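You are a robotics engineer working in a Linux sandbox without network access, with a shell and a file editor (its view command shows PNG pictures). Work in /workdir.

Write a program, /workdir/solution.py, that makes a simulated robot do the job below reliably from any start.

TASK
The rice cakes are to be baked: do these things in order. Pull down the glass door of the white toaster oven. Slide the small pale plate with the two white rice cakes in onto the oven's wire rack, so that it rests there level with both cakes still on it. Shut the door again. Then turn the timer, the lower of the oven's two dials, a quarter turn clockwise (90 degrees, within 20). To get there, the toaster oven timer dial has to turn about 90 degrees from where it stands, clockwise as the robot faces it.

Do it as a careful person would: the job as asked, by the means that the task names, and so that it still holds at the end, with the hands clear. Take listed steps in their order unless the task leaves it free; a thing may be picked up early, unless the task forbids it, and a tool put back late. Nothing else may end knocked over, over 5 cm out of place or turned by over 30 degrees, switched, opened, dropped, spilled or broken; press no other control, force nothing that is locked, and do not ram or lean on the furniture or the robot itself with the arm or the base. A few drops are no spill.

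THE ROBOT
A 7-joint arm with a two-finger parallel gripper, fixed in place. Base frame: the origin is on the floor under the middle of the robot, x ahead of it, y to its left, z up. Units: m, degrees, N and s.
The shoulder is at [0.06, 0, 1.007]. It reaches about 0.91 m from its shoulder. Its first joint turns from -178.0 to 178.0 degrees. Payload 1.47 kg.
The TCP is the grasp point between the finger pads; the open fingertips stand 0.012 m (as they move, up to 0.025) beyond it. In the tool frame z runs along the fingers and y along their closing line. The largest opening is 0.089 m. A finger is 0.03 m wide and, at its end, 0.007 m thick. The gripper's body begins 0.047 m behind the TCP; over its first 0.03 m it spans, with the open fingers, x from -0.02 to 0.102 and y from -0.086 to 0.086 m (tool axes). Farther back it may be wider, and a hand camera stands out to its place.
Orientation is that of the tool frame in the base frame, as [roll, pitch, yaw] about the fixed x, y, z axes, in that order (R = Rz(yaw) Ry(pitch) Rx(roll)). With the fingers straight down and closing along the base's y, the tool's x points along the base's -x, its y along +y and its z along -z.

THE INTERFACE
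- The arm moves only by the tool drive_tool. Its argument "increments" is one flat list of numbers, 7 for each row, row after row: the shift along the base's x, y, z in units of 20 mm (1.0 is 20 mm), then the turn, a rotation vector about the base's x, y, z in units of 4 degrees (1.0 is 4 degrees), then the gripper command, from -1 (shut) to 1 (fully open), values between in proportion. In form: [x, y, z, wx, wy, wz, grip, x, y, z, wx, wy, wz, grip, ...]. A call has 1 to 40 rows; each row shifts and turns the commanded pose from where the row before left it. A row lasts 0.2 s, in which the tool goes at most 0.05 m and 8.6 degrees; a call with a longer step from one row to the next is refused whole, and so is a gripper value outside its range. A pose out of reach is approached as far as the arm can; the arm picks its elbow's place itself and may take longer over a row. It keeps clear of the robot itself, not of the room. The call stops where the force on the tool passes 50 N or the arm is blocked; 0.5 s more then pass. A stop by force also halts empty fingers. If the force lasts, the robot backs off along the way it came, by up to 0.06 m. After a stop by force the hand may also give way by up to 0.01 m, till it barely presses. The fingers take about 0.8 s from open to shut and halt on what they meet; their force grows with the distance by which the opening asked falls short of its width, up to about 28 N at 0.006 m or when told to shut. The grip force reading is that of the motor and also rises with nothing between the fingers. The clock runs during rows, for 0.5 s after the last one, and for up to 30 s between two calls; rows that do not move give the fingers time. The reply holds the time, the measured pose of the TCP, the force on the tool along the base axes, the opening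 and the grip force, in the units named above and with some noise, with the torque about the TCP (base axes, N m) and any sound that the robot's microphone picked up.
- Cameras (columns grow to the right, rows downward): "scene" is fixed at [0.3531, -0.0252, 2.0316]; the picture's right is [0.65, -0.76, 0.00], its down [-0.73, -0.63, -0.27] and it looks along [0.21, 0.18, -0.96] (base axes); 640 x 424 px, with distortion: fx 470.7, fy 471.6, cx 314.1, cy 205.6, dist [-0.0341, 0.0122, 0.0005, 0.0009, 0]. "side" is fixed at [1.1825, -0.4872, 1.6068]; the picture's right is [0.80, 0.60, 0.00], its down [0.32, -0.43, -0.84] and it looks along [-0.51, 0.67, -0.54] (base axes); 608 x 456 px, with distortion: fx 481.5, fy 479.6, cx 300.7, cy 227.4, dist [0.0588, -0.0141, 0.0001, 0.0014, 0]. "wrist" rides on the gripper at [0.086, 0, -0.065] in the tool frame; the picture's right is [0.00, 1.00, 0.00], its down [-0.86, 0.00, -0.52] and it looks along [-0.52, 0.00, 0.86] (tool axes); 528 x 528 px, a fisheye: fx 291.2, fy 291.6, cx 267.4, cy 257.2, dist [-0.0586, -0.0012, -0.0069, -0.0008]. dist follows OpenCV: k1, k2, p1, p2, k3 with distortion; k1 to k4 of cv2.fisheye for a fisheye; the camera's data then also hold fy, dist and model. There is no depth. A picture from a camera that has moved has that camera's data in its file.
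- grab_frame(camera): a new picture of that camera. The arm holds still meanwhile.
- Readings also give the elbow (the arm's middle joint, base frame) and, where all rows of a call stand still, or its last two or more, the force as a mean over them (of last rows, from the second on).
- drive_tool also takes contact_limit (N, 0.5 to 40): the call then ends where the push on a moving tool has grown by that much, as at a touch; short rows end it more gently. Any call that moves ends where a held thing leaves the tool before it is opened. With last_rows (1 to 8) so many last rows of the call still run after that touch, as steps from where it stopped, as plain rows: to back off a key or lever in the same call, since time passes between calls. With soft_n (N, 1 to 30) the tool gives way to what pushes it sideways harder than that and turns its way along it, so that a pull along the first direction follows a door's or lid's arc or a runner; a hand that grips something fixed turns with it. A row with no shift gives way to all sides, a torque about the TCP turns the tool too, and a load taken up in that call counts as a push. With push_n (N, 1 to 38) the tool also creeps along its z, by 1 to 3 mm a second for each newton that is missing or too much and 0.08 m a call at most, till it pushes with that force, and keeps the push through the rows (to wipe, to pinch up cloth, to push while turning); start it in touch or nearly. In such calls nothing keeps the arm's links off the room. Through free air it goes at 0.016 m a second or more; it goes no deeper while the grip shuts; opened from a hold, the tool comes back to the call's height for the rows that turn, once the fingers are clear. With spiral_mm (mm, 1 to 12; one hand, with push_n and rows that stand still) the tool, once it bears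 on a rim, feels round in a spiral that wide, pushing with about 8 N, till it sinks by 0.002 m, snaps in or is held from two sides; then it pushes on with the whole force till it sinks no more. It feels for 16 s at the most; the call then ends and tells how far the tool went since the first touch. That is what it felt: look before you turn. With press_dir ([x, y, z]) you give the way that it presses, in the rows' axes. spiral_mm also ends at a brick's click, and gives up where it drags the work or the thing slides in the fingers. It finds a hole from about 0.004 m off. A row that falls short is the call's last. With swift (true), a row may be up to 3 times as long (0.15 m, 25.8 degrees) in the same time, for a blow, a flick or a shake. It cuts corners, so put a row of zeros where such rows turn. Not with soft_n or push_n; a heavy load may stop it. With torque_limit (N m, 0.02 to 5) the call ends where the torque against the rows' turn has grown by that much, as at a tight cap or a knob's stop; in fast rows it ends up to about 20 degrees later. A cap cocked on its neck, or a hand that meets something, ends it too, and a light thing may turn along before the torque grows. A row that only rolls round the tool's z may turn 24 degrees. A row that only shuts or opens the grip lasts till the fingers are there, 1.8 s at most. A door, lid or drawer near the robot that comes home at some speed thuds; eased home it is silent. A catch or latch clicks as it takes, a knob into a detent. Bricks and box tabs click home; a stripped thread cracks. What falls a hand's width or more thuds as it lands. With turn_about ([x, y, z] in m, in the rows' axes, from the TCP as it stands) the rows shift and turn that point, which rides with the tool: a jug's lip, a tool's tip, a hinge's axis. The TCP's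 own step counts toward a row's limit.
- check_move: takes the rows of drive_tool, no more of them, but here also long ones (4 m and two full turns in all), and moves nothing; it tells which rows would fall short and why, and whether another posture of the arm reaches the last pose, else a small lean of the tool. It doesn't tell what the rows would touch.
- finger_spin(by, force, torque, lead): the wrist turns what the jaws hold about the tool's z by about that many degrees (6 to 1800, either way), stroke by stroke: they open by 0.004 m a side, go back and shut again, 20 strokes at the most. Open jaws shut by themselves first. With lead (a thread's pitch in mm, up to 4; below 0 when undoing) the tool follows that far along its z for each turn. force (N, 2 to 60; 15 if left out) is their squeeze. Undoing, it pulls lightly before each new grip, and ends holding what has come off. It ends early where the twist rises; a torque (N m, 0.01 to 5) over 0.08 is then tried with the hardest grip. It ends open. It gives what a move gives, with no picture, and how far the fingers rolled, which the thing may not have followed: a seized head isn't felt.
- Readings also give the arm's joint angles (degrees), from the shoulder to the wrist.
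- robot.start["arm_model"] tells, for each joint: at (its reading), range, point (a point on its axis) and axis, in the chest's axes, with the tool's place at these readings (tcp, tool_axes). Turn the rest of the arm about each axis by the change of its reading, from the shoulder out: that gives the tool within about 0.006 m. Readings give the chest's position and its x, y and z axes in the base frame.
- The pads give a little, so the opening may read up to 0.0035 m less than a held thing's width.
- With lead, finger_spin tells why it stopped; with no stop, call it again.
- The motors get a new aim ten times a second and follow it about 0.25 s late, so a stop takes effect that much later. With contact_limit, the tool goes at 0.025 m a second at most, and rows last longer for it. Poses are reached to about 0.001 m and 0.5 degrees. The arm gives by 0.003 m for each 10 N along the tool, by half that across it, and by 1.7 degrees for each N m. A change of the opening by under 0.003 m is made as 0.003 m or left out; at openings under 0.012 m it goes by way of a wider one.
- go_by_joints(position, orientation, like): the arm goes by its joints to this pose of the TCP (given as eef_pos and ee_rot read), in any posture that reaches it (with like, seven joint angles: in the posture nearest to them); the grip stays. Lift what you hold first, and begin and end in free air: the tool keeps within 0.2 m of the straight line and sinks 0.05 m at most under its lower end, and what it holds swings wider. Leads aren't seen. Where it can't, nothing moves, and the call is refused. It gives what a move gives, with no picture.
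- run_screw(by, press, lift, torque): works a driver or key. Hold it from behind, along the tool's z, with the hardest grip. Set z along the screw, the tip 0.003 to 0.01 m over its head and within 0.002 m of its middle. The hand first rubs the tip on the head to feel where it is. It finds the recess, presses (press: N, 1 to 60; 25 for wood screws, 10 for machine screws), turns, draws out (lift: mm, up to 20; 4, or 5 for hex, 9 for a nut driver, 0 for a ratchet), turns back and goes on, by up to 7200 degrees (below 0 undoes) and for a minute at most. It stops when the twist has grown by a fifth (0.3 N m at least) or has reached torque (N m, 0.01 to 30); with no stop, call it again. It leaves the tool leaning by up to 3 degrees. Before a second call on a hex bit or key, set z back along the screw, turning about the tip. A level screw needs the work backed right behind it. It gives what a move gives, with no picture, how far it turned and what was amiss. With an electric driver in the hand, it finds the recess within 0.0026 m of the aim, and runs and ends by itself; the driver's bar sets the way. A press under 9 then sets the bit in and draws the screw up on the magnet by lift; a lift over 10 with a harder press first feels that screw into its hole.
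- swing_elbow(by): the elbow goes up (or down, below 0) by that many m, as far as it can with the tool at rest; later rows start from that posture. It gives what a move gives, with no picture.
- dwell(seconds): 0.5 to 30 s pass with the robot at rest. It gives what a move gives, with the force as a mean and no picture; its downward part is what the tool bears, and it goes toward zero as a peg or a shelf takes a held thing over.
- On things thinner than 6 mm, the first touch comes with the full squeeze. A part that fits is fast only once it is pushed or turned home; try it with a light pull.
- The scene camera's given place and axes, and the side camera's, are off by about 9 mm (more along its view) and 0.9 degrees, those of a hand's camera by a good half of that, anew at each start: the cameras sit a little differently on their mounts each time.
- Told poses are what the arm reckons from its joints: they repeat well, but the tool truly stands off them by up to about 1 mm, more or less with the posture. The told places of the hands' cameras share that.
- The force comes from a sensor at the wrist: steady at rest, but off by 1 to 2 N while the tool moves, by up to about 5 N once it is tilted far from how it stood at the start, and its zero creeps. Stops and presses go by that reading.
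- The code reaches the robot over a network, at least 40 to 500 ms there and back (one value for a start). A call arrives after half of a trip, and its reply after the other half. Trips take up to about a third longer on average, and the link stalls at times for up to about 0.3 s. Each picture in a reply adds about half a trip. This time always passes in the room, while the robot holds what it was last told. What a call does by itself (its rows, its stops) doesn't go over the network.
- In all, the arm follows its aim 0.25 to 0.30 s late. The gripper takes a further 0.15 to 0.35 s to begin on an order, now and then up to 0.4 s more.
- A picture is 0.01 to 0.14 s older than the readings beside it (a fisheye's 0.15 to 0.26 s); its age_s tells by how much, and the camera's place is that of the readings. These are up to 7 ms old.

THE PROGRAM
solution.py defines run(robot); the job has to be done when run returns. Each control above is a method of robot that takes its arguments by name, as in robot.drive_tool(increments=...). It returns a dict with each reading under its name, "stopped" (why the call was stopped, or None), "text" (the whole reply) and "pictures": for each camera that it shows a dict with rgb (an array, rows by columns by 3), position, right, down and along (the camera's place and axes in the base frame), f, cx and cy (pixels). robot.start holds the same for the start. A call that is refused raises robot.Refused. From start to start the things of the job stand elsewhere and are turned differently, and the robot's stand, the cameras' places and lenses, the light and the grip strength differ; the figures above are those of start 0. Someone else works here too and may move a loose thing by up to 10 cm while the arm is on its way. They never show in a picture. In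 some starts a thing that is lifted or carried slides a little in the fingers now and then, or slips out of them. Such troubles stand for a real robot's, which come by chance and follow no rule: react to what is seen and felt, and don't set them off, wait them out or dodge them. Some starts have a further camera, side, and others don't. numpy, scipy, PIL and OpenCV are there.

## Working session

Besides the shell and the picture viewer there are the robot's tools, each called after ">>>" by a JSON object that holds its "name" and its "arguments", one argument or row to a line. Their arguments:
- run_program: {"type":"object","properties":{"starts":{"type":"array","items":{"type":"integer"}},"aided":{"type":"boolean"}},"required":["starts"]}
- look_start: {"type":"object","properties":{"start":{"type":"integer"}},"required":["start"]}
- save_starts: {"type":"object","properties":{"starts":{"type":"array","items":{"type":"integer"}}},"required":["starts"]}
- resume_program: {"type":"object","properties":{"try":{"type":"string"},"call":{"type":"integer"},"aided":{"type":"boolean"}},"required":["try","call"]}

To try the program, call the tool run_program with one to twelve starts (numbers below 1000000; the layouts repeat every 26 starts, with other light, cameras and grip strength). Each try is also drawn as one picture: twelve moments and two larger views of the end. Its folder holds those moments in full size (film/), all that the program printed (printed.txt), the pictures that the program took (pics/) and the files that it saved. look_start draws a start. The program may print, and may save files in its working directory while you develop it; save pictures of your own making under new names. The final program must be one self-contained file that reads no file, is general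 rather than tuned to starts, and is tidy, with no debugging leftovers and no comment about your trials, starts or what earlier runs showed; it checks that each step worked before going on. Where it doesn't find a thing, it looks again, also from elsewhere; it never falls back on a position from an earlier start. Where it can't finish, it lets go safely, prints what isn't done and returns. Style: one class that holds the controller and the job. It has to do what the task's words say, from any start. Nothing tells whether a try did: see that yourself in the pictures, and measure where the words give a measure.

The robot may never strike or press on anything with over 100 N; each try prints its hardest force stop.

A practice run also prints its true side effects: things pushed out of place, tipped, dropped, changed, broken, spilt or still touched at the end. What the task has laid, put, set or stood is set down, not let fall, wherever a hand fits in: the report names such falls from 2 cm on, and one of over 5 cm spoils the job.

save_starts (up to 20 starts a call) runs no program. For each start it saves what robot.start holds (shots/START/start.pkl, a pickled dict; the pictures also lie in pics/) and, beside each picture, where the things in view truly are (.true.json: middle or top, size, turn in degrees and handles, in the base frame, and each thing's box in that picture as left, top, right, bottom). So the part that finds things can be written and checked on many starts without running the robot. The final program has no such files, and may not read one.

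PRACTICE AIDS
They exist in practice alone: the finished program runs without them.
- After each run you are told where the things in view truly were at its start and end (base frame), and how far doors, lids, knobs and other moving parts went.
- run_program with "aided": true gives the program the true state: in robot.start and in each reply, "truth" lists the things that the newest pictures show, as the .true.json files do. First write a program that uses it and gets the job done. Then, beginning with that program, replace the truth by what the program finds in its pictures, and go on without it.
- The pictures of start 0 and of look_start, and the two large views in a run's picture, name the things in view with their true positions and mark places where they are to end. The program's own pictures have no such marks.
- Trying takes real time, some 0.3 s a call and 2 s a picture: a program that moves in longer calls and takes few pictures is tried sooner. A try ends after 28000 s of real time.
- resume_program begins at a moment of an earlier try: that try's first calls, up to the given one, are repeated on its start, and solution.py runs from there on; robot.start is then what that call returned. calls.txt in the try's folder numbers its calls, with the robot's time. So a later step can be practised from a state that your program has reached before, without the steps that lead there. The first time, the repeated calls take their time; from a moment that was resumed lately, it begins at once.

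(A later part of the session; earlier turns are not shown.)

View /workdir/pics/m1.png

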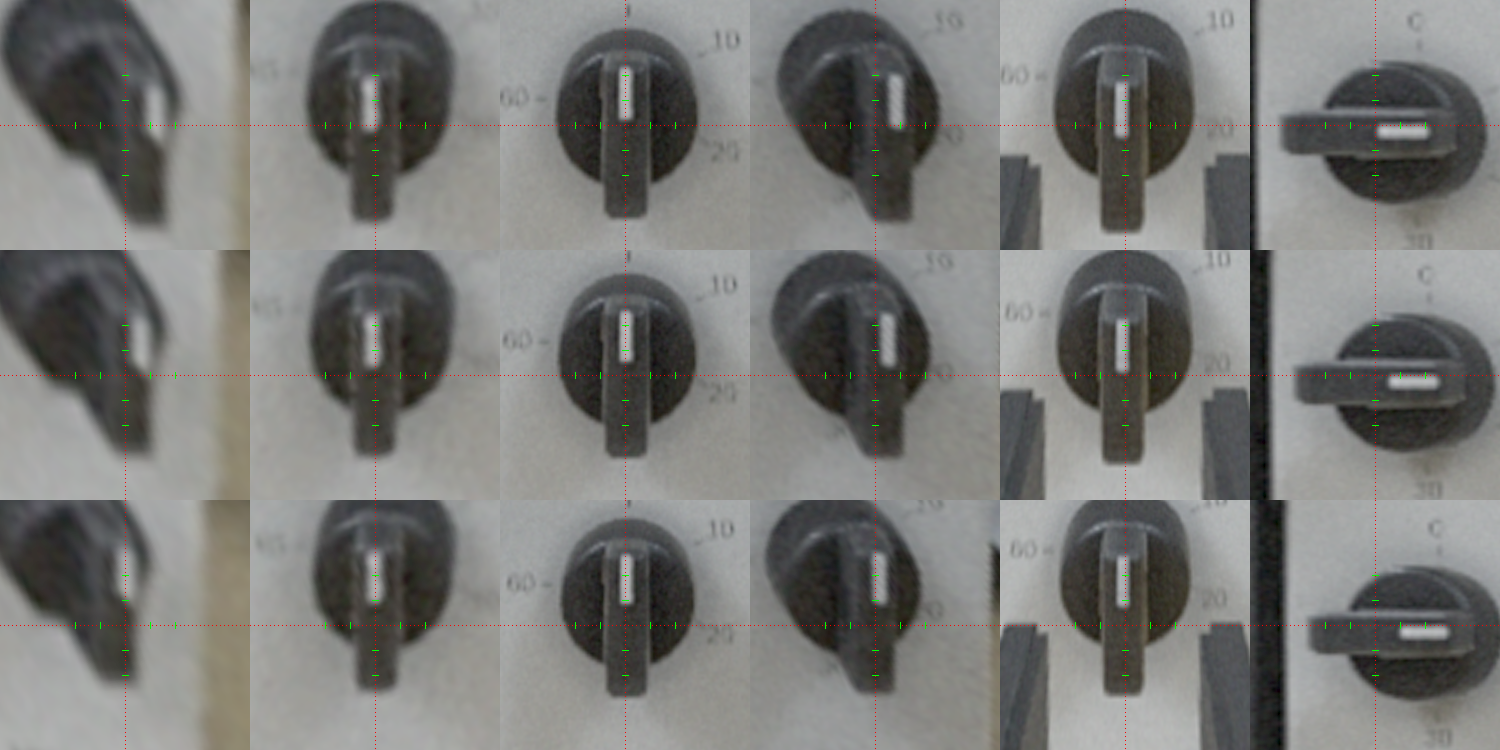

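```bash
cd /workdir && ls && cat core.py
```

```text
body.py
cams.py
core.py
devlib.py
devmix.py
geo.py
kin.py
mont.py
pics
runs
see.py
shots
solution.py
start0
summ.py
t1.py
t2.py
t3.py
t4.py
t5.py
t6.py
t7.py
t8.py
"""Bakes the rice cakes: opens the toaster oven, puts the plate in, shuts it and sets the timer.

The job is worked out in the oven's frame: its origin lies on the counter under the door's hinge,
x runs along the hinge to the right, y into the oven and z up. Units are m, degrees and N.
"""
import cv2
import numpy as np
from scipy import ndimage
from scipy.optimize import least_squares
from scipy.spatial.transform import Rotation

# The oven.
HINGE_Z = 0.022
DOOR_OPEN = 88.0
BAR = np.array([-0.042, -0.044, 0.228])
TIMER = np.array([0.171, 0.0, 0.090])
OPEN_DOOR_BOX = ((-0.215, -0.235, -0.02), (0.13, 0.0, 0.04))
ROOM_BOXES = [((-0.215, -0.05, 0.0), (0.21, 0.32, 0.26)),  # the oven
              ((-3.0, -0.055, -1.0), (3.0, 1.0, 0.0)),  # the counter
              ((-3.0, -0.02, 0.0), (-0.215, 1.0, 0.35)),  # what stands on it, left and right
              ((0.62, -0.02, 0.0), (3.0, 1.0, 0.3)),
              ((-3.0, 0.1, 0.55), (3.0, 1.0, 2.0))]  # the wall's shelves

# The robot, in its base frame.
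FULL_OPENING = 0.089
HAND_BALLS = np.array([[0, 0, -0.25, 0.05], [0, 0, -0.19, 0.045], [0, 0, -0.12, 0.045], [0.09, 0, -0.08, 0.025],
                       [0, 0.045, -0.03, 0.05], [0, -0.045, -0.03, 0.05]])
STAND_BOX = ((-0.14, -0.13, 0.0), (0.165, 0.22, 0.74))
MAST_BOX = ((-0.12, 0.15, 0.0), (-0.07, 0.2, 2.0))


def turn(axis, degrees):
    return Rotation.from_euler(axis, degrees, degrees=True).as_matrix()


def pose(position, rotation=np.eye(3)):
    matrix = np.eye(4)
    matrix[:3, :3], matrix[:3, 3] = rotation, position
    return matrix


def apply(matrix, points):
    return np.asarray(points, float) @ matrix[:3, :3].T + matrix[:3, 3]


def shifted(matrix, by):
    return pose(matrix[:3, 3] + by, matrix[:3, :3])


def backed(matrix, distance):
    return shifted(matrix, -distance * matrix[:3, 2])


def facing(pitch, yaw=0.0, roll=0.0):
    """Tool axes that point at the oven, pitched down and yawed left; at roll 90 the camera is on the right."""
    level = np.array([[0.0, 1.0, 0.0], [0.0, 0.0, 1.0], [1.0, 0.0, 0.0]])
    return turn("z", yaw) @ turn("x", -pitch) @ level @ turn("z", roll)


def between(start, end):
    """The shift and the rotation vector (degrees) that lead from one pose to another."""
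    rotation = Rotation.from_matrix(end[:3, :3] @ start[:3, :3].T)
    return end[:3, 3] - start[:3, 3], rotation.as_rotvec(degrees=True)


def divided(start, path, step, angle):
    """The path in even steps that are no longer than step and angle."""
    poses = []
    for end in path:
        shift, rotation = between(start, end)
        count = int(max(1, np.ceil(max(np.linalg.norm(shift) / step, np.linalg.norm(rotation) / angle) - 1e-6)))
        for part in np.arange(1, count + 1) / count:
            turned = Rotation.from_rotvec(part * rotation, degrees=True).as_matrix()
            poses.append(pose(start[:3, 3] + part * shift, turned @ start[:3, :3]))
        start = end
    return poses


def box_distance(points, box):
    beyond = np.maximum(np.array(box[0]) - points, points - np.array(box[1]))
    return np.linalg.norm(np.maximum(beyond, 0), axis=-1) + np.minimum(beyond.max(axis=-1), 0)


def segment_distance(points, start, end):
    line = end - start
    part = np.clip(((points - start) * line).sum(-1) / (line * line).sum(-1), 0, 1)
    return np.linalg.norm(points - start - part[..., None] * line, axis=-1)


def camera_pose(picture):
    axes = np.column_stack([picture[axis] for axis in ("right", "down", "along")])
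    return pose(picture["position"], Rotation.from_matrix(axes).as_matrix())


class Baker:
    def __init__(self, robot):
        self.robot = robot
        self.random = np.random.default_rng(0)
        self.grip = 1.0
        self.oven = np.eye(4)
        self.door_is_down = False
        self.read(robot.start)
        self.aim = self.tool
        model = robot.start["arm_model"]
        chest = pose(robot.start["chest position"], np.array(robot.start["chest axes"]).T)
        self.rest_joints = np.array(model["at"])
        self.joint_range = np.array(model["range"]).T
        self.joint_points = apply(chest, model["point"])
        axes = np.array(model["axis"]) @ chest[:3, :3].T
        self.joint_axes = axes / np.linalg.norm(axes, axis=1, keepdims=True)
        self.rest_tool = chest @ pose(model["tcp"], np.array(model["tool_axes"]).T)
        self.mount = np.linalg.inv(self.tool) @ camera_pose(robot.start["pictures"]["wrist"])

    # ---- Moving ----

    def read(self, reply):
        self.reply = reply
        self.tool = pose(reply["eef_pos"], turn("xyz", reply["ee_rot"]))
        self.joints = np.array(reply["joint angles"], float)

    @property
    def here(self):
        return np.linalg.inv(self.oven) @ self.tool

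    @property
    def shoulder(self):
        return apply(np.linalg.inv(self.oven), self.joint_points[0])

    @property
    def force(self):
        return self.oven[:3, :3].T @ self.reply["wrist_force"]

    def rows(self, poses):
        """The increments that lead from the commanded pose through poses of the base frame."""
        increments = []
        for start, end in zip([self.aim] + poses, poses):
            shift, rotation = between(start, end)
            increments += [*(shift / 0.02), *(rotation / 4), self.grip]
        return [float(number) for number in increments]

    def move(self, *path, step=0.035, angle=7.0, settle=0, **options):
        """Drives through the poses. Tells whether it got through without being stopped."""
        poses = divided(self.aim, [self.oven @ goal for goal in path], step, angle)
        poses += poses[-1:] * settle
        for first in range(0, len(poses), 40):
            part = poses[first:first + 40]
            self.read(self.robot.drive_tool(increments=self.rows(part), **options))
            fell_short = np.linalg.norm(between(self.tool, part[-1])[0]) > 0.015
            if self.reply["stopped"] or fell_short:
                self.aim = self.tool
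                return False
            self.aim = part[-1]
        return True

    def travel(self, *path, **options):
        if not self.move(*path, **options):
            raise RuntimeError("the arm did not get through: %s" % (self.reply["stopped"] or "out of reach"))

    def jaws(self, opening):
        self.grip = float(np.clip(2 * opening / FULL_OPENING - 1, -1, 1))
        self.read(self.robot.drive_tool(increments=[0.0] * 6 + [self.grip]))
        return self.reply["opening"]

    # ---- Choosing the arm's posture ----

    def kinematics(self, joints):
        """For each row of joint angles: the tool's pose, and a point on each joint's axis and that axis."""
        count = len(joints)
        rotation, shift = np.tile(np.eye(3), (count, 1, 1)), np.zeros((count, 3))
        points, axes = [], []
        for point, axis, angles in zip(self.joint_points, self.joint_axes, np.radians(joints - self.rest_joints).T):
            points.append(rotation @ point + shift)
            axes.append(rotation @ axis)
            cross = np.cross(np.eye(3), axis)
            sine, cosine = np.sin(angles)[:, None, None], np.cos(angles)[:, None, None]
            rotation = rotation @ (np.eye(3) + sine * cross + (1 - cosine) * (cross @ cross))
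            shift = points[-1] - rotation @ point
        tool = np.tile(np.eye(4), (count, 1, 1))
        tool[:, :3, :3] = rotation @ self.rest_tool[:3, :3]
        tool[:, :3, 3] = rotation @ self.rest_tool[:3, 3] + shift
        return tool, np.stack(points, 1), np.stack(axes, 1)

    def follow(self, joints, goal, rounds):
        """Leads postures to a pose by the least joint motion, as the arm does. Also gives how far they miss it."""
        for _ in range(rounds):
            tool, points, axes = self.kinematics(joints)
            twist = Rotation.from_matrix(goal[:3, :3] @ tool[:, :3, :3].transpose(0, 2, 1)).as_rotvec()
            error = np.hstack([goal[:3, 3] - tool[:, :3, 3], 0.2 * twist])
            columns = np.concatenate([np.cross(axes, tool[:, None, :3, 3] - points), 0.2 * axes], axis=2)
            normal = columns.transpose(0, 2, 1) @ columns + 3e-5 * np.eye(6)
            change = (columns @ np.linalg.solve(normal, error[..., None]))[..., 0]
            change /= np.maximum(1, np.abs(change).max(axis=1, keepdims=True) / 0.4)
            joints = np.clip(joints + np.degrees(change), *self.joint_range)
        return joints, np.linalg.norm(error, axis=1)

    def leeway(self, joints, with_hand=False):
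        """How far postures keep from the room, the robot itself and the joints' limits: 1 is ample, 0 is none."""
        tool, points, axes = self.kinematics(joints)
        shoulder, elbow, wrist = points[:, 0], points[:, 3], points[:, 4]
        forearm = wrist - 0.34 * axes[:, 4]
        hand = [tool[:, :3, 3] + tool[:, :3, :3] @ offset for offset in HAND_BALLS[:, :3]]
        balls = np.stack([elbow, forearm, (forearm + wrist) / 2, wrist, *hand], 1)
        radii = np.r_[0.09, 0.06, 0.07, 0.07, HAND_BALLS[:, 3]]
        count = len(radii) if with_hand else 5
        by_oven = apply(np.linalg.inv(self.oven), balls[:, :count])
        gaps = [box_distance(by_oven, box) - radii[:count] for box in ROOM_BOXES + [OPEN_DOOR_BOX] * self.door_is_down]
        gaps += [box_distance(balls, box) - radii for box in (STAND_BOX, MAST_BOX)]
        gaps.append(box_distance((shoulder + 2 * elbow)[:, None] / 3, MAST_BOX) - 0.07)
        for end in (shoulder - [0, 0, 0.27], points[:, 2]):
            gaps.append(segment_distance(balls[:, 3:], shoulder[:, None], end[:, None]) - 0.06 - radii[3:])
        limits = np.minimum(joints - self.joint_range[0], self.joint_range[1] - joints) / [20, 20, 20, 12, 20, 20, 20]
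        return np.minimum(np.hstack(gaps).min(axis=1) / 0.05, limits.min(axis=1))

    def rate(self, joints, path):
        """The least leeway that each posture meets while the tool follows the path from its first pose on."""
        joints, worst = joints.copy(), np.minimum(1, self.leeway(joints))
        for goal in divided(path[0], path[1:], 0.025, 8):
            alive = worst > 0
            if not alive.any():
                break
            moved, miss = self.follow(joints[alive], self.oven @ goal, 3)
            calm = 2 - np.abs(moved - joints[alive]).max(axis=1) / 20
            worst[alive] = np.minimum.reduce([worst[alive], self.leeway(moved), calm, 1.5 - miss / 0.001])
            joints[alive] = moved
        return worst

    def rate_change(self, joints):
        """The leeway on the even way by the joints from the present posture to each of these."""
        ends = self.kinematics(joints)[0][:, :3, 3]
        present = min(1, self.leeway(self.joints[None], True)[0])
        worst = np.ones(len(joints))
        for part in np.linspace(0.04, 0.96, 24):
            passing = self.joints + part * (joints - self.joints)
            stray = segment_distance(self.kinematics(passing)[0][:, :3, 3], self.tool[:3, 3], ends + 1e-6)
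            allowed = 0.3 + (1 - present) * (1 - part) ** 4
            worst = np.minimum.reduce([worst, self.leeway(passing, True) + allowed, (0.45 - stray) / 0.1])
        return worst

    def best_posture(self, path):
        """The posture at the path's first pose that suits the whole path best, and its leeway."""
        seeds = np.vstack([self.joints, self.random.uniform(*self.joint_range, (400, 7))])
        joints, miss = self.follow(seeds, self.oven @ path[0], 40)
        joints = joints[miss < 3e-4]
        if not len(joints):
            return None, -np.inf
        leeway = np.minimum(self.rate(joints, path), self.rate_change(joints))
        best = np.argmax(leeway - np.abs(joints - self.joints).sum(axis=1) / 3000)
        return joints[best], leeway[best]

    def change_posture(self, joints):
        """Goes by the joints, in legs that are short enough to keep to the way that was rated."""
        start = self.joints
        legs = int(np.ceil(np.abs(joints - start).max() / 45))
        for leg in range(1, legs + 1):
            like = start + (joints - start) * leg / legs
            goal = self.kinematics(like[None])[0][0]
            orientation = Rotation.from_matrix(goal[:3, :3]).as_euler("xyz", degrees=True)
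            try:
                self.read(self.robot.go_by_joints(position=goal[:3, 3].tolist(), orientation=orientation.tolist(),
                                                  like=like.tolist()))
            except self.robot.Refused:
                return False
            self.aim = self.tool if self.reply["stopped"] else goal
            if self.reply["stopped"]:
                return False
        return True

    def in_reach(self, path):
        reply = self.robot.check_move(increments=self.rows([self.oven @ goal for goal in path]))
        return reply["text"].startswith("every row is in reach")

    def prepare(self, ways, path_of):
        """Picks the first of the ways that the arm can follow with ease, else the best, and goes to its first pose."""
        ways = list(ways)
        for _ in range(4):
            rated = []
            for way in ways:
                joints, leeway = self.best_posture(path_of(way))
                rated.append((leeway, joints, way))
                if leeway > 0.6:
                    break
            leeway, joints, way = max(rated, key=lambda entry: entry[0])
            print('   PLAN', way, round(leeway, 2), len(rated), joints)
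            if leeway <= 0:
                continue
            if self.change_posture(joints) and self.in_reach(path_of(way)):
                return way
        return None

    # ---- Looking ----

    def view_pose(self, eye, target, roll):
        """The tool pose that puts the hand camera at eye, with the target in the picture above the fingers."""
        line = np.subtract(target, eye)
        pitch, yaw = np.degrees([np.arctan2(-line[2], np.hypot(*line[:2])), np.arctan2(-line[0], line[1])])
        camera = pose(eye, facing(pitch, yaw, roll) @ turn("z", 90) @ turn("x", -12))
        return camera @ np.linalg.inv(self.mount)

    def look(self, eye, target, rolls=(0, 45, -45, 90, -90)):
        """A picture of the hand camera from eye, rolled in the first of these ways that the arm can do."""
        roll = self.prepare(rolls, lambda roll: [self.view_pose(eye, target, roll)])
        if roll is None:
            return None
        self.robot.dwell(seconds=0.5)
        return self.robot.grab_frame(camera="wrist")["pictures"]["wrist"]

    # ---- The door ----

    @staticmethod
    def bar_pose(way, angle):
        """The tool on the door's bar. The bar turns between the pads, and a yawed hand keeps the wrist off the base."""
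        side, yaw, roll = way
        hinge = np.array([0, 0, HINGE_Z])
        place = hinge + turn("x", angle) @ (BAR + [0.06 * side, 0, 0] - hinge)
        pitch = np.interp(angle, [35, DOOR_OPEN], [30, np.interp(yaw, [16, 38], [5, -5])])
        yaw = np.interp(angle, [25, 55], [min(yaw, 20), yaw])
        return backed(pose(place, turn("x", -pitch) @ facing(0, side * yaw, roll)), 0.008)

    def arc(self, way, start, end):
        return [self.bar_pose(way, angle) for angle in np.linspace(start, end, 2 + int(abs(end - start) / 4))]

    def off_open_door(self, way):
        """From the open door's bar back, up and in over the door."""
        clear = shifted(backed(self.bar_pose(way, DOOR_OPEN), 0.03), [0, -0.028, 0])
        return [backed(self.bar_pose(way, DOOR_OPEN), 0.03), clear, shifted(clear, [0, 0, 0.13]),
                pose([clear[0, 3], -0.17, 0.27], turn("x", -25) @ clear[:3, :3])]

    def door_path(self, way):
        before = backed(self.bar_pose(way, 0), 0.06)
        return [shifted(before, [0, -0.05, 0.08]), before, *self.arc(way, 0, DOOR_OPEN), *self.off_open_door(way)]

    def door_ways(self):
        near = 1 if self.shoulder[0] < BAR[0] else -1
        return [(side, yaw, roll) for yaw in (0, 12, 24, 38, 48) for side in (near, -near) for roll in (-90, 90)]

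    def open_door(self):
        self.door_is_down = True
        way = self.prepare(self.door_ways(), self.door_path)
        self.jaws(0.034)
        self.travel(backed(self.bar_pose(way, 0), 0.06), backed(self.bar_pose(way, 0), 0.03))
        self.travel(self.bar_pose(way, 0), step=0.01)
        self.jaws(0)
        self.travel(*self.arc(way, 0, 26), step=0.008)
        self.jaws(0.02)
        for a,c in ((26,45),(45,60),(60,75),(75,84),(84,88.5)):
            self.travel(*self.arc(way, a, c), step=0.008, settle=2)
        self.jaws(0.028)
        self.robot.grab_frame(camera='wrist')
        self.travel(*self.off_open_door(way)[:2], step=0.015)
        self.travel(*self.off_open_door(way)[2:])
```

```bash
cd /workdir && cat see.py && cat devmix.py
```

```text
from core import *
RIGHT, INWARD, UP = np.eye(3)
SOFT=[30]

def nudge(change):
    return pose(change[:3], Rotation.from_rotvec(change[3:], degrees=True).as_matrix())

def line(start, end, bright, face, count):
    along = np.subtract(end, start)
    return np.stack(np.broadcast_arrays(np.linspace(start, end, count), along / np.linalg.norm(along), bright, face), 1)

def ring(centre, radius, axis, count):
    angles = np.arange(count)[:, None] * 2 * np.pi / count
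    outward = np.cos(angles) * RIGHT + np.sin(angles) * np.cross(axis, RIGHT)
    return np.stack([centre + radius * outward, np.cross(axis, outward), outward, outward], 1)

def oven_shape():
    L,R,B,T,D=-0.21,0.208,0.31,0.255,0.128
    return np.vstack([line((L+.02,0,T),(D-.02,0,T),INWARD,UP,8), line((L,0.04,T),(L,B-.03,T),RIGHT,UP,5), line((R,0.04,T),(R,B-.03,T),-RIGHT,UP,5),
        line((L+.03,B,T),(R-.03,B,T),-INWARD,UP,6), line((D,0,0.05),(D,0,0.23),RIGHT,-INWARD,5), line((L,0,0.05),(L,0,0.23),-RIGHT,-INWARD,4), line((L+.03,0,0.02),(D-.03,0,0.02),-UP,-INWARD,4)])

class Seer(Baker):
    correction=np.eye(4)
    def developed(self, picture, name='wrist'):
        blue = cv2.GaussianBlur(picture["rgb"][..., 2].astype(np.float32), (0, 0), 0.8)
        return dict(picture, pose=camera_pose(picture), blue=blue, on_hand=name == "wrist", opening=self.reply["opening"])

    def camera(self, picture, correction=None):
        if not picture['on_hand']: return picture['pose']
        return picture['pose'] @ (self.correction if correction is None else correction)

    def pixels(self, picture, points):
        """points in camera axes"""
        x, y, z = np.moveaxis(points, -1, 0)
        k = picture["dist"]
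        radius = np.hypot(x, y) + 1e-9
        angle = np.arctan2(radius, z)
        if picture["model"] == "fisheye":
            scale = angle * np.polyval([*k[::-1], 1], angle ** 2) / radius
            across, down = x * scale, y * scale
        else:
            across, down = x / z, y / z
            square = across ** 2 + down ** 2
            scale = np.polyval([k[4], k[1], k[0], 1], square) + 2 * (k[2] * down + k[3] * across)
            across, down = across * scale + k[3] * square, down * scale + k[2] * square
        pixels = np.stack([picture["f"] * across + picture["cx"], picture["fy"] * down + picture["cy"]], -1)
        size = np.array(picture["blue"].shape[::-1])
        seen = (angle < 1.05) & (np.abs(pixels - size / 2) < size / 2 - 4).all(-1)
        if picture["on_hand"]:
            eye, ray = self.mount[:3, 3], points @ self.mount[:3, :3].T
            part = (0.018 - eye[0]) / np.minimum(ray[..., 0], -1e-9)
            _, aside, ahead = np.moveaxis(eye + part[..., None] * ray, -1, 0)
            width = picture["opening"] / 2 + np.interp(ahead, [-0.045, -0.015, 0.025], [0.1, 0.03, 0.016])
            between_fingers = (ahead > -0.005) & (np.abs(aside) < 0.7 * picture["opening"] / 2 - 0.006)
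            seen &= (part > 1) | (ahead > 0.032) | (np.abs(aside) > width) | between_fingers
        return pixels, seen

    def contrast(self, pictures, outline, places, width):
        sides = outline[:, 0] + width * np.array([1, -1])[:, None, None] * outline[:, 2]
        total = 0
        for picture in pictures:
            relative = (np.linalg.inv(self.camera(picture)) @ places)
            points = (sides.reshape(-1, 3) @ relative[:, :3, :3].transpose(0, 2, 1) + relative[:, None, :3, 3]).reshape(-1, *sides.shape)
            pixels, seen = self.pixels(picture, points)
            column, row = np.moveaxis(np.where(seen[..., None], pixels + 0.5, 0).astype(int), -1, 0)
            light = np.log(picture["blue"][row, column] + 10)
            total += (np.tanh(light[:, 0] - light[:, 1]) * seen.all(1)).sum(1)
        return total

    def search(self, pictures, outline, guesses, spread, widths):
        """guesses rows x,y,z,yaw"""
        for width in widths:
            places = np.tile(np.eye(4), (len(guesses), 1, 1))
            places[:, :3, :3], places[:, :3, 3] = Rotation.from_euler('z', guesses[:, 3:], degrees=True).as_matrix(), guesses[:, :3]
            score = self.contrast(pictures, outline, places, width)
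            order = np.argsort(-score)
            guesses = np.repeat(guesses[order[:100]], 20, axis=0)
            guesses = guesses + self.random.normal(size=guesses.shape) * spread * width / 3
        self.score=score[order[0]]; self.scores=score; self.places=places
        return places[order[0]]

    def fit(self, pictures, outline, place, spread, mount_spread=(0,) * 6, reaches=(9, 5, 3)):
        scale = np.r_[spread, mount_spread]

        def image_of(change, picture, points):
            camera = self.camera(picture, self.correction @ nudge((change * scale)[6:]))
            return self.pixels(picture, apply(np.linalg.inv(camera) @ place @ nudge((change * scale)[:6]), points))

        def misses(change):
            return np.concatenate([((image_of(change, picture, points)[0] - found) * normals).sum(1) for picture, points, normals, found in matches])

        change = np.zeros(12)
        for reach in reaches:
            matches, expected = [], 0
            for picture in pictures:
                eye = apply(np.linalg.inv(place), picture['pose'][:3, 3])
                points, along, bright, _ = outline[((eye - outline[:, 0]) * outline[:, 3]).sum(1) > 0].transpose(1, 0, 2)
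                pixels, seen = image_of(change, picture, points)
                normals = (image_of(change, picture, points + 1e-4 * along)[0] - pixels) @ [[0, 1], [-1, 0]]
                normals *= np.sign(((image_of(change, picture, points + 1e-4 * bright)[0] - pixels) * normals).sum(1, keepdims=True)) / np.linalg.norm(normals, axis=1, keepdims=True)
                offsets, rise = strongest_rise(picture['blue'], pixels, normals, reach)
                good = seen & (rise > 0.03)
                matches.append((picture, points[good], normals[good], (pixels + offsets[:, None] * normals)[good]))
                expected += seen.sum()
            change = least_squares(lambda c: np.r_[np.arcsinh(misses(c) / (reach / 6)), c], change).x
        self.matches = matches; self.misses = misses(change)
        return place @ nudge((change * scale)[:6]), self.correction @ nudge((change * scale)[6:]), (np.abs(misses(change)) < 1.5).sum() / max(expected, 20)

def strongest_rise(image, pixels, normals, reach):
    steps = np.arange(-reach, reach + 0.01, 0.25)
    places = pixels[:, None] + steps[:, None] * normals[:, None]
    dark, light = (ndimage.map_coordinates(image, (places + side * normals[:, None]).T[::-1], order=1).T for side in (-1, 1))
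    rise = (light - dark) / (light + dark + SOFT[0])
    best = np.argmax(rise, axis=1)
    rise = rise[np.arange(len(best)), best]
    return steps[best], rise * (np.abs(steps[best]) < reach)


NOM=dict(L=-0.2043,R=0.1336,T=0.2422,F=-0.0016,B=-0.0006,BT=0.012,P=-0.0027,PB=0.015,DU=0.1717,DR=0.0148,D1=0.0903,D2=0.1852,LF=-0.0067,PD=-0.0072)
def oven_front(**kw):
    g=dict(NOM,**kw); L,R,T,F,B,BT,P,PB,DU,DR,D1,D2,LF,PD=[g[k] for k in NOM]
    return np.vstack([line((-0.2,BT,T),(0.117,BT,T),UP,UP,40),
      line((R,F,0.035),(R,F,0.24),RIGHT,-RIGHT,30), line((R+B,P,0.035),(R+B,P,0.24),RIGHT,RIGHT,30),
      line((L,LF,0.035),(L,LF,0.24),-RIGHT,RIGHT,20),
      line((0.14,P,PB),(0.2,P,PB),UP,UP,10), ring(np.array([DU,PD,D1]),DR,INWARD,24), ring(np.array([DU,PD,D2]),DR,INWARD,24)])

def rim(R=0.083,H=0.0235,n=72):
    o=ring(np.array([0,0,H]),R,UP,n); o[:,2]*=-1; o[:,3]=UP; return o


import sys
np.set_printoptions(precision=1, suppress=True, linewidth=200)
class Spy:
    def __init__(s, robot):
        s.r = robot; s.start = robot.start; s.Refused = robot.Refused; s.T = {}; s.b = None; s.n = 0; s.note(robot.start)
        if 'wrist' not in (s.start.get('pictures') or {}):
            s.start = dict(s.start); s.start['pictures'] = {}
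            for cam in ('wrist', 'scene'):
                rep = robot.grab_frame(camera=cam); s.note(rep); s.start['pictures'].update(rep['pictures'])
    def note(s, rep):
        tr = rep.get('truth') or []
        s.cakes = [t for t in tr if t['name'] == 'hard rice cake'] or getattr(s, 'cakes', [])
        for t in tr: s.T[t['name']] = t
    def __getattr__(s, name):
        def call(**kw):
            try:
                rep = getattr(s.r, name)(**kw)
            except s.Refused as e:
                print('  REFUSED', name, e); raise
            s.n += 1; s.note(rep)
            who = sys._getframe(1)
            while who.f_code.co_name in ('move', 'travel', 'jaws', 'change_posture', 'prepare', 'in_reach', 'look', 'picture') and who.f_back: who = who.f_back
            tag = f'{s.n} {who.f_code.co_name}:{name[:5]}'
            if 'eef_pos' in rep and s.b is not None:
                O = s.b.oven; L = apply(np.linalg.inv(O), rep['eef_pos']) * 1000
                extra = [l for l in rep['text'].split('\n') if not l.startswith(('time', 'eef', 'ee_', 'wrist_f', 'ft_', 'opening', 'gripper', 'joint', 'elbow', 'chest'))]
                print(f"{tag} t={rep['time']} L={L} F={O[:3,:3].T@rep['wrist_force']} T={O[:3,:3].T@rep['ft_torque']*100} o={rep['opening']*1000:.1f} q={np.round(rep['joint angles']).astype(int).tolist()} {' '.join(extra)}")
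            elif name == 'check_move' and not rep['text'].startswith('every'): print(tag, rep['text'])
            return rep
        return call
    def true_oven(s):
        d = s.T['toaster oven door']; a = np.array(d['axis']); a /= np.linalg.norm(a)
        return pose([d['pivot'][0], d['pivot'][1], 0.85], np.array([a, [-a[1], a[0], 0], [0, 0, 1]]).T)
    def tell(s, what=''):
        s.note(s.r.grab_frame(camera='scene')); I = np.linalg.inv(s.true_oven()); p = s.T['small plate']
        print('  TRUTH', what, 'door', s.T['toaster oven door']['now'], 'plate', apply(I, p['centre']) * 1000, 'tilt', p['tilt'], 'dial', s.T.get('toaster oven timer dial', {}).get('now'))
def setup(robot):
    spy = Spy(robot); b = Baker(spy); spy.b = b; b.oven = spy.true_oven(); b.grip = min(1, 2*robot.start['opening']/FULL_OPENING-1); return spy, b
```

```bash
cd /workdir && sed -n '/^class Spy/,$p' runs/010_start0/solution.py | head -220; echo ------; cat body.py
```

```text
class Spy:
    def __init__(s, robot):
        s.r = robot; s.start = robot.start; s.Refused = robot.Refused; s.T = {}; s.b = None; s.n = 0; s.note(robot.start)
        if 'wrist' not in (s.start.get('pictures') or {}):
            s.start = dict(s.start); s.start['pictures'] = {}
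            for cam in ('wrist', 'scene'):
                rep = robot.grab_frame(camera=cam); s.note(rep); s.start['pictures'].update(rep['pictures'])
    def note(s, rep):
        tr = rep.get('truth') or []
        s.cakes = [t for t in tr if t['name'] == 'hard rice cake'] or getattr(s, 'cakes', [])
        for t in tr: s.T[t['name']] = t
    def __getattr__(s, name):
        def call(**kw):
            try:
                rep = getattr(s.r, name)(**kw)
            except s.Refused as e:
                print('  REFUSED', name, e); raise
            s.n += 1; s.note(rep)
            who = sys._getframe(1)
            while who.f_code.co_name in ('move', 'travel', 'jaws', 'change_posture', 'prepare', 'in_reach', 'look', 'picture') and who.f_back: who = who.f_back
            tag = f'{s.n} {who.f_code.co_name}:{name[:5]}'
            if 'eef_pos' in rep and s.b is not None:
                O = s.b.oven; L = apply(np.linalg.inv(O), rep['eef_pos']) * 1000
                extra = [l for l in rep['text'].split('\n') if not l.startswith(('time', 'eef', 'ee_', 'wrist_f', 'ft_', 'opening', 'gripper', 'joint', 'elbow', 'chest'))]
                print(f"{tag} t={rep['time']} L={L} F={O[:3,:3].T@rep['wrist_force']} T={O[:3,:3].T@rep['ft_torque']*100} o={rep['opening']*1000:.1f} q={np.round(rep['joint angles']).astype(int).tolist()} {' '.join(extra)}")
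            elif name == 'check_move' and not rep['text'].startswith('every'): print(tag, rep['text'])
            return rep
        return call
    def true_oven(s):
        d = s.T['toaster oven door']; a = np.array(d['axis']); a /= np.linalg.norm(a)
        return pose([d['pivot'][0], d['pivot'][1], 0.85], np.array([a, [-a[1], a[0], 0], [0, 0, 1]]).T)
    def tell(s, what=''):
        s.note(s.r.grab_frame(camera='scene')); I = np.linalg.inv(s.true_oven()); p = s.T['small plate']
        print('  TRUTH', what, 'door', s.T['toaster oven door']['now'], 'plate', apply(I, p['centre']) * 1000, 'tilt', p['tilt'], 'dial', s.T.get('toaster oven timer dial', {}).get('now'))
def setup(robot):
    spy = Spy(robot); b = Baker(spy); spy.b = b; b.oven = spy.true_oven(); b.grip = min(1, 2*robot.start['opening']/FULL_OPENING-1); return spy, b
def rim_pose(foot, yaw, roll, pitch=34.0, lift=0.0):
    rim = foot + turn("z", yaw) @ [0, -0.083, 0.0225]
    up = turn("z", yaw) @ turn("x", -pitch) @ [0, 0, 1]
    return backed(pose(rim + lift * up, facing(pitch, yaw, roll)), 0.0245 - 0.019)
def dial_pose(way, angle):
    pitch, roll = way
    return backed(pose([0.171,-0.016,0.09], turn("y", angle) @ facing(pitch, 0, roll)), 0.0245)
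def run(robot):
    spy,b=setup(robot); b.door_is_down=True
    spy.tell(); I=np.linalg.inv(b.oven)
    c=apply(I,spy.T['small plate']['centre'])*[1,1,0]
    def path(way):
        y,yc,roll=way
        g=rim_pose(c,y,roll,37,0.005)
        return [shifted(backed(g,0.05),[0,0,0.08]),backed(g,0.04),g,rim_pose(c+[0.01,0,0.02],y,roll),
          rim_pose(np.array([c[0]+0.01,-0.14,0.122]),yc,roll),rim_pose(np.array([-0.042,-0.14,0.122]),yc,roll),rim_pose(np.array([-0.042,-0.05,0.122]),0,roll),
          rim_pose(np.array([-0.042,0.12,0.122]),0,roll)]
    way=b.prepare([(y,yc,r) for y in (0,-15,-30) for yc in (0,-20,20) for r in (90,)],path); P=path(way)
    b.jaws(0.02)
    b.travel(P[1])
    b.move(P[2],step=0.005,contact_limit=4)
    b.jaws(0); spy.tell('shut')
    b.move(P[3],step=0.005,settle=3); spy.tell('lifted')
    b.move(*P[4:7],step=0.02,settle=3); spy.tell('front')
    b.move(P[7],step=0.005,contact_limit=4); spy.tell('in'); spy.grab_frame(camera='wrist')
    b.move(shifted(P[7],[0,0,-0.016]),step=0.001,contact_limit=3); spy.tell('down')
    b.jaws(0.014); spy.tell('open')
    h=b.here; b.move(shifted(h,[0,0,0.003]),shifted(h,[0,-0.02,0.011]),shifted(h,[0,-0.06,0.011]),step=0.004); spy.tell('out'); spy.grab_frame(camera='wrist')
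    b.move(shifted(h,[0,-0.14,0.1])); spy.grab_frame(camera='wrist')
    way=b.prepare(b.door_ways(),lambda w:b.door_path(w)[::-1])
    b.jaws(0.028); off=b.off_open_door(way)[::-1]
    b.travel(*off[1:3]); spy.grab_frame(camera='wrist'); b.travel(off[3],b.bar_pose(way,88),step=0.008); b.jaws(0.02)
    b.travel(*b.arc(way,88,20),step=0.01); b.jaws(0)
    for a,c in ((20,8),(8,4),(4,2),(2,1),(1,0),(0,-0.4),(-0.4,-0.8)):
        b.travel(*b.arc(way,a,c),step=0.003,settle=2); spy.tell(str(c))
    b.jaws(0.034); b.travel(backed(b.bar_pose(way,0),0.06)); spy.tell('let go'); spy.grab_frame(camera='wrist')
    b.travel(b.door_path(way)[0])
    b.door_is_down=False
    def dpath(w): return [shifted(dial_pose(w,0),[0,-0.08,0.03]),shifted(dial_pose(w,0),[0,-0.03,0])]+[dial_pose(w,a) for a in range(0,91,10)]+[shifted(dial_pose(w,90),[0,-0.06,0])]
    way=b.prepare([(p,r) for p in (0,20,35) for r in (0,180)],dpath); P=dpath(way)
    b.jaws(0.025); b.travel(P[1]); spy.grab_frame(camera='wrist')
    b.move(shifted(P[2],[0,0.01,0]),step=0.002,contact_limit=3); spy.grab_frame(camera='wrist');
    h=b.here; dn=h[1,3]-P[2][1,3]-0.002; print('dn',dn)
    P=[shifted(p,[0,dn,0]) for p in P]; b.travel(P[2]); b.jaws(0); spy.grab_frame(camera='wrist'); spy.tell()
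    for k in (5,8,11):
        b.travel(*P[k-2:k+1],angle=4,settle=2); spy.tell()
    b.jaws(0.025); b.travel(P[-1]); spy.grab_frame(camera='wrist'); spy.tell()
    spy.dwell(seconds=30); spy.tell(); spy.grab_frame(camera='wrist')
------
def run(robot):
    spy,b=setup(robot)
    T=(0,0,0.14)
    b.look((0.0,-0.29,0.35),T); b.look((-0.14,-0.25,0.3),T,(-90,90,-45,45,0));  b.look((0.22,-0.25,0.28),T,(90,-90,45,-45,0))
    b.look((0.15,-0.2,0.2),TIMER,(0,-45,45))
    b.look((0.4,-0.1,0.3),(0.42,0.12,0),(90,45,0,-45,-90))
    spy.tell()
```

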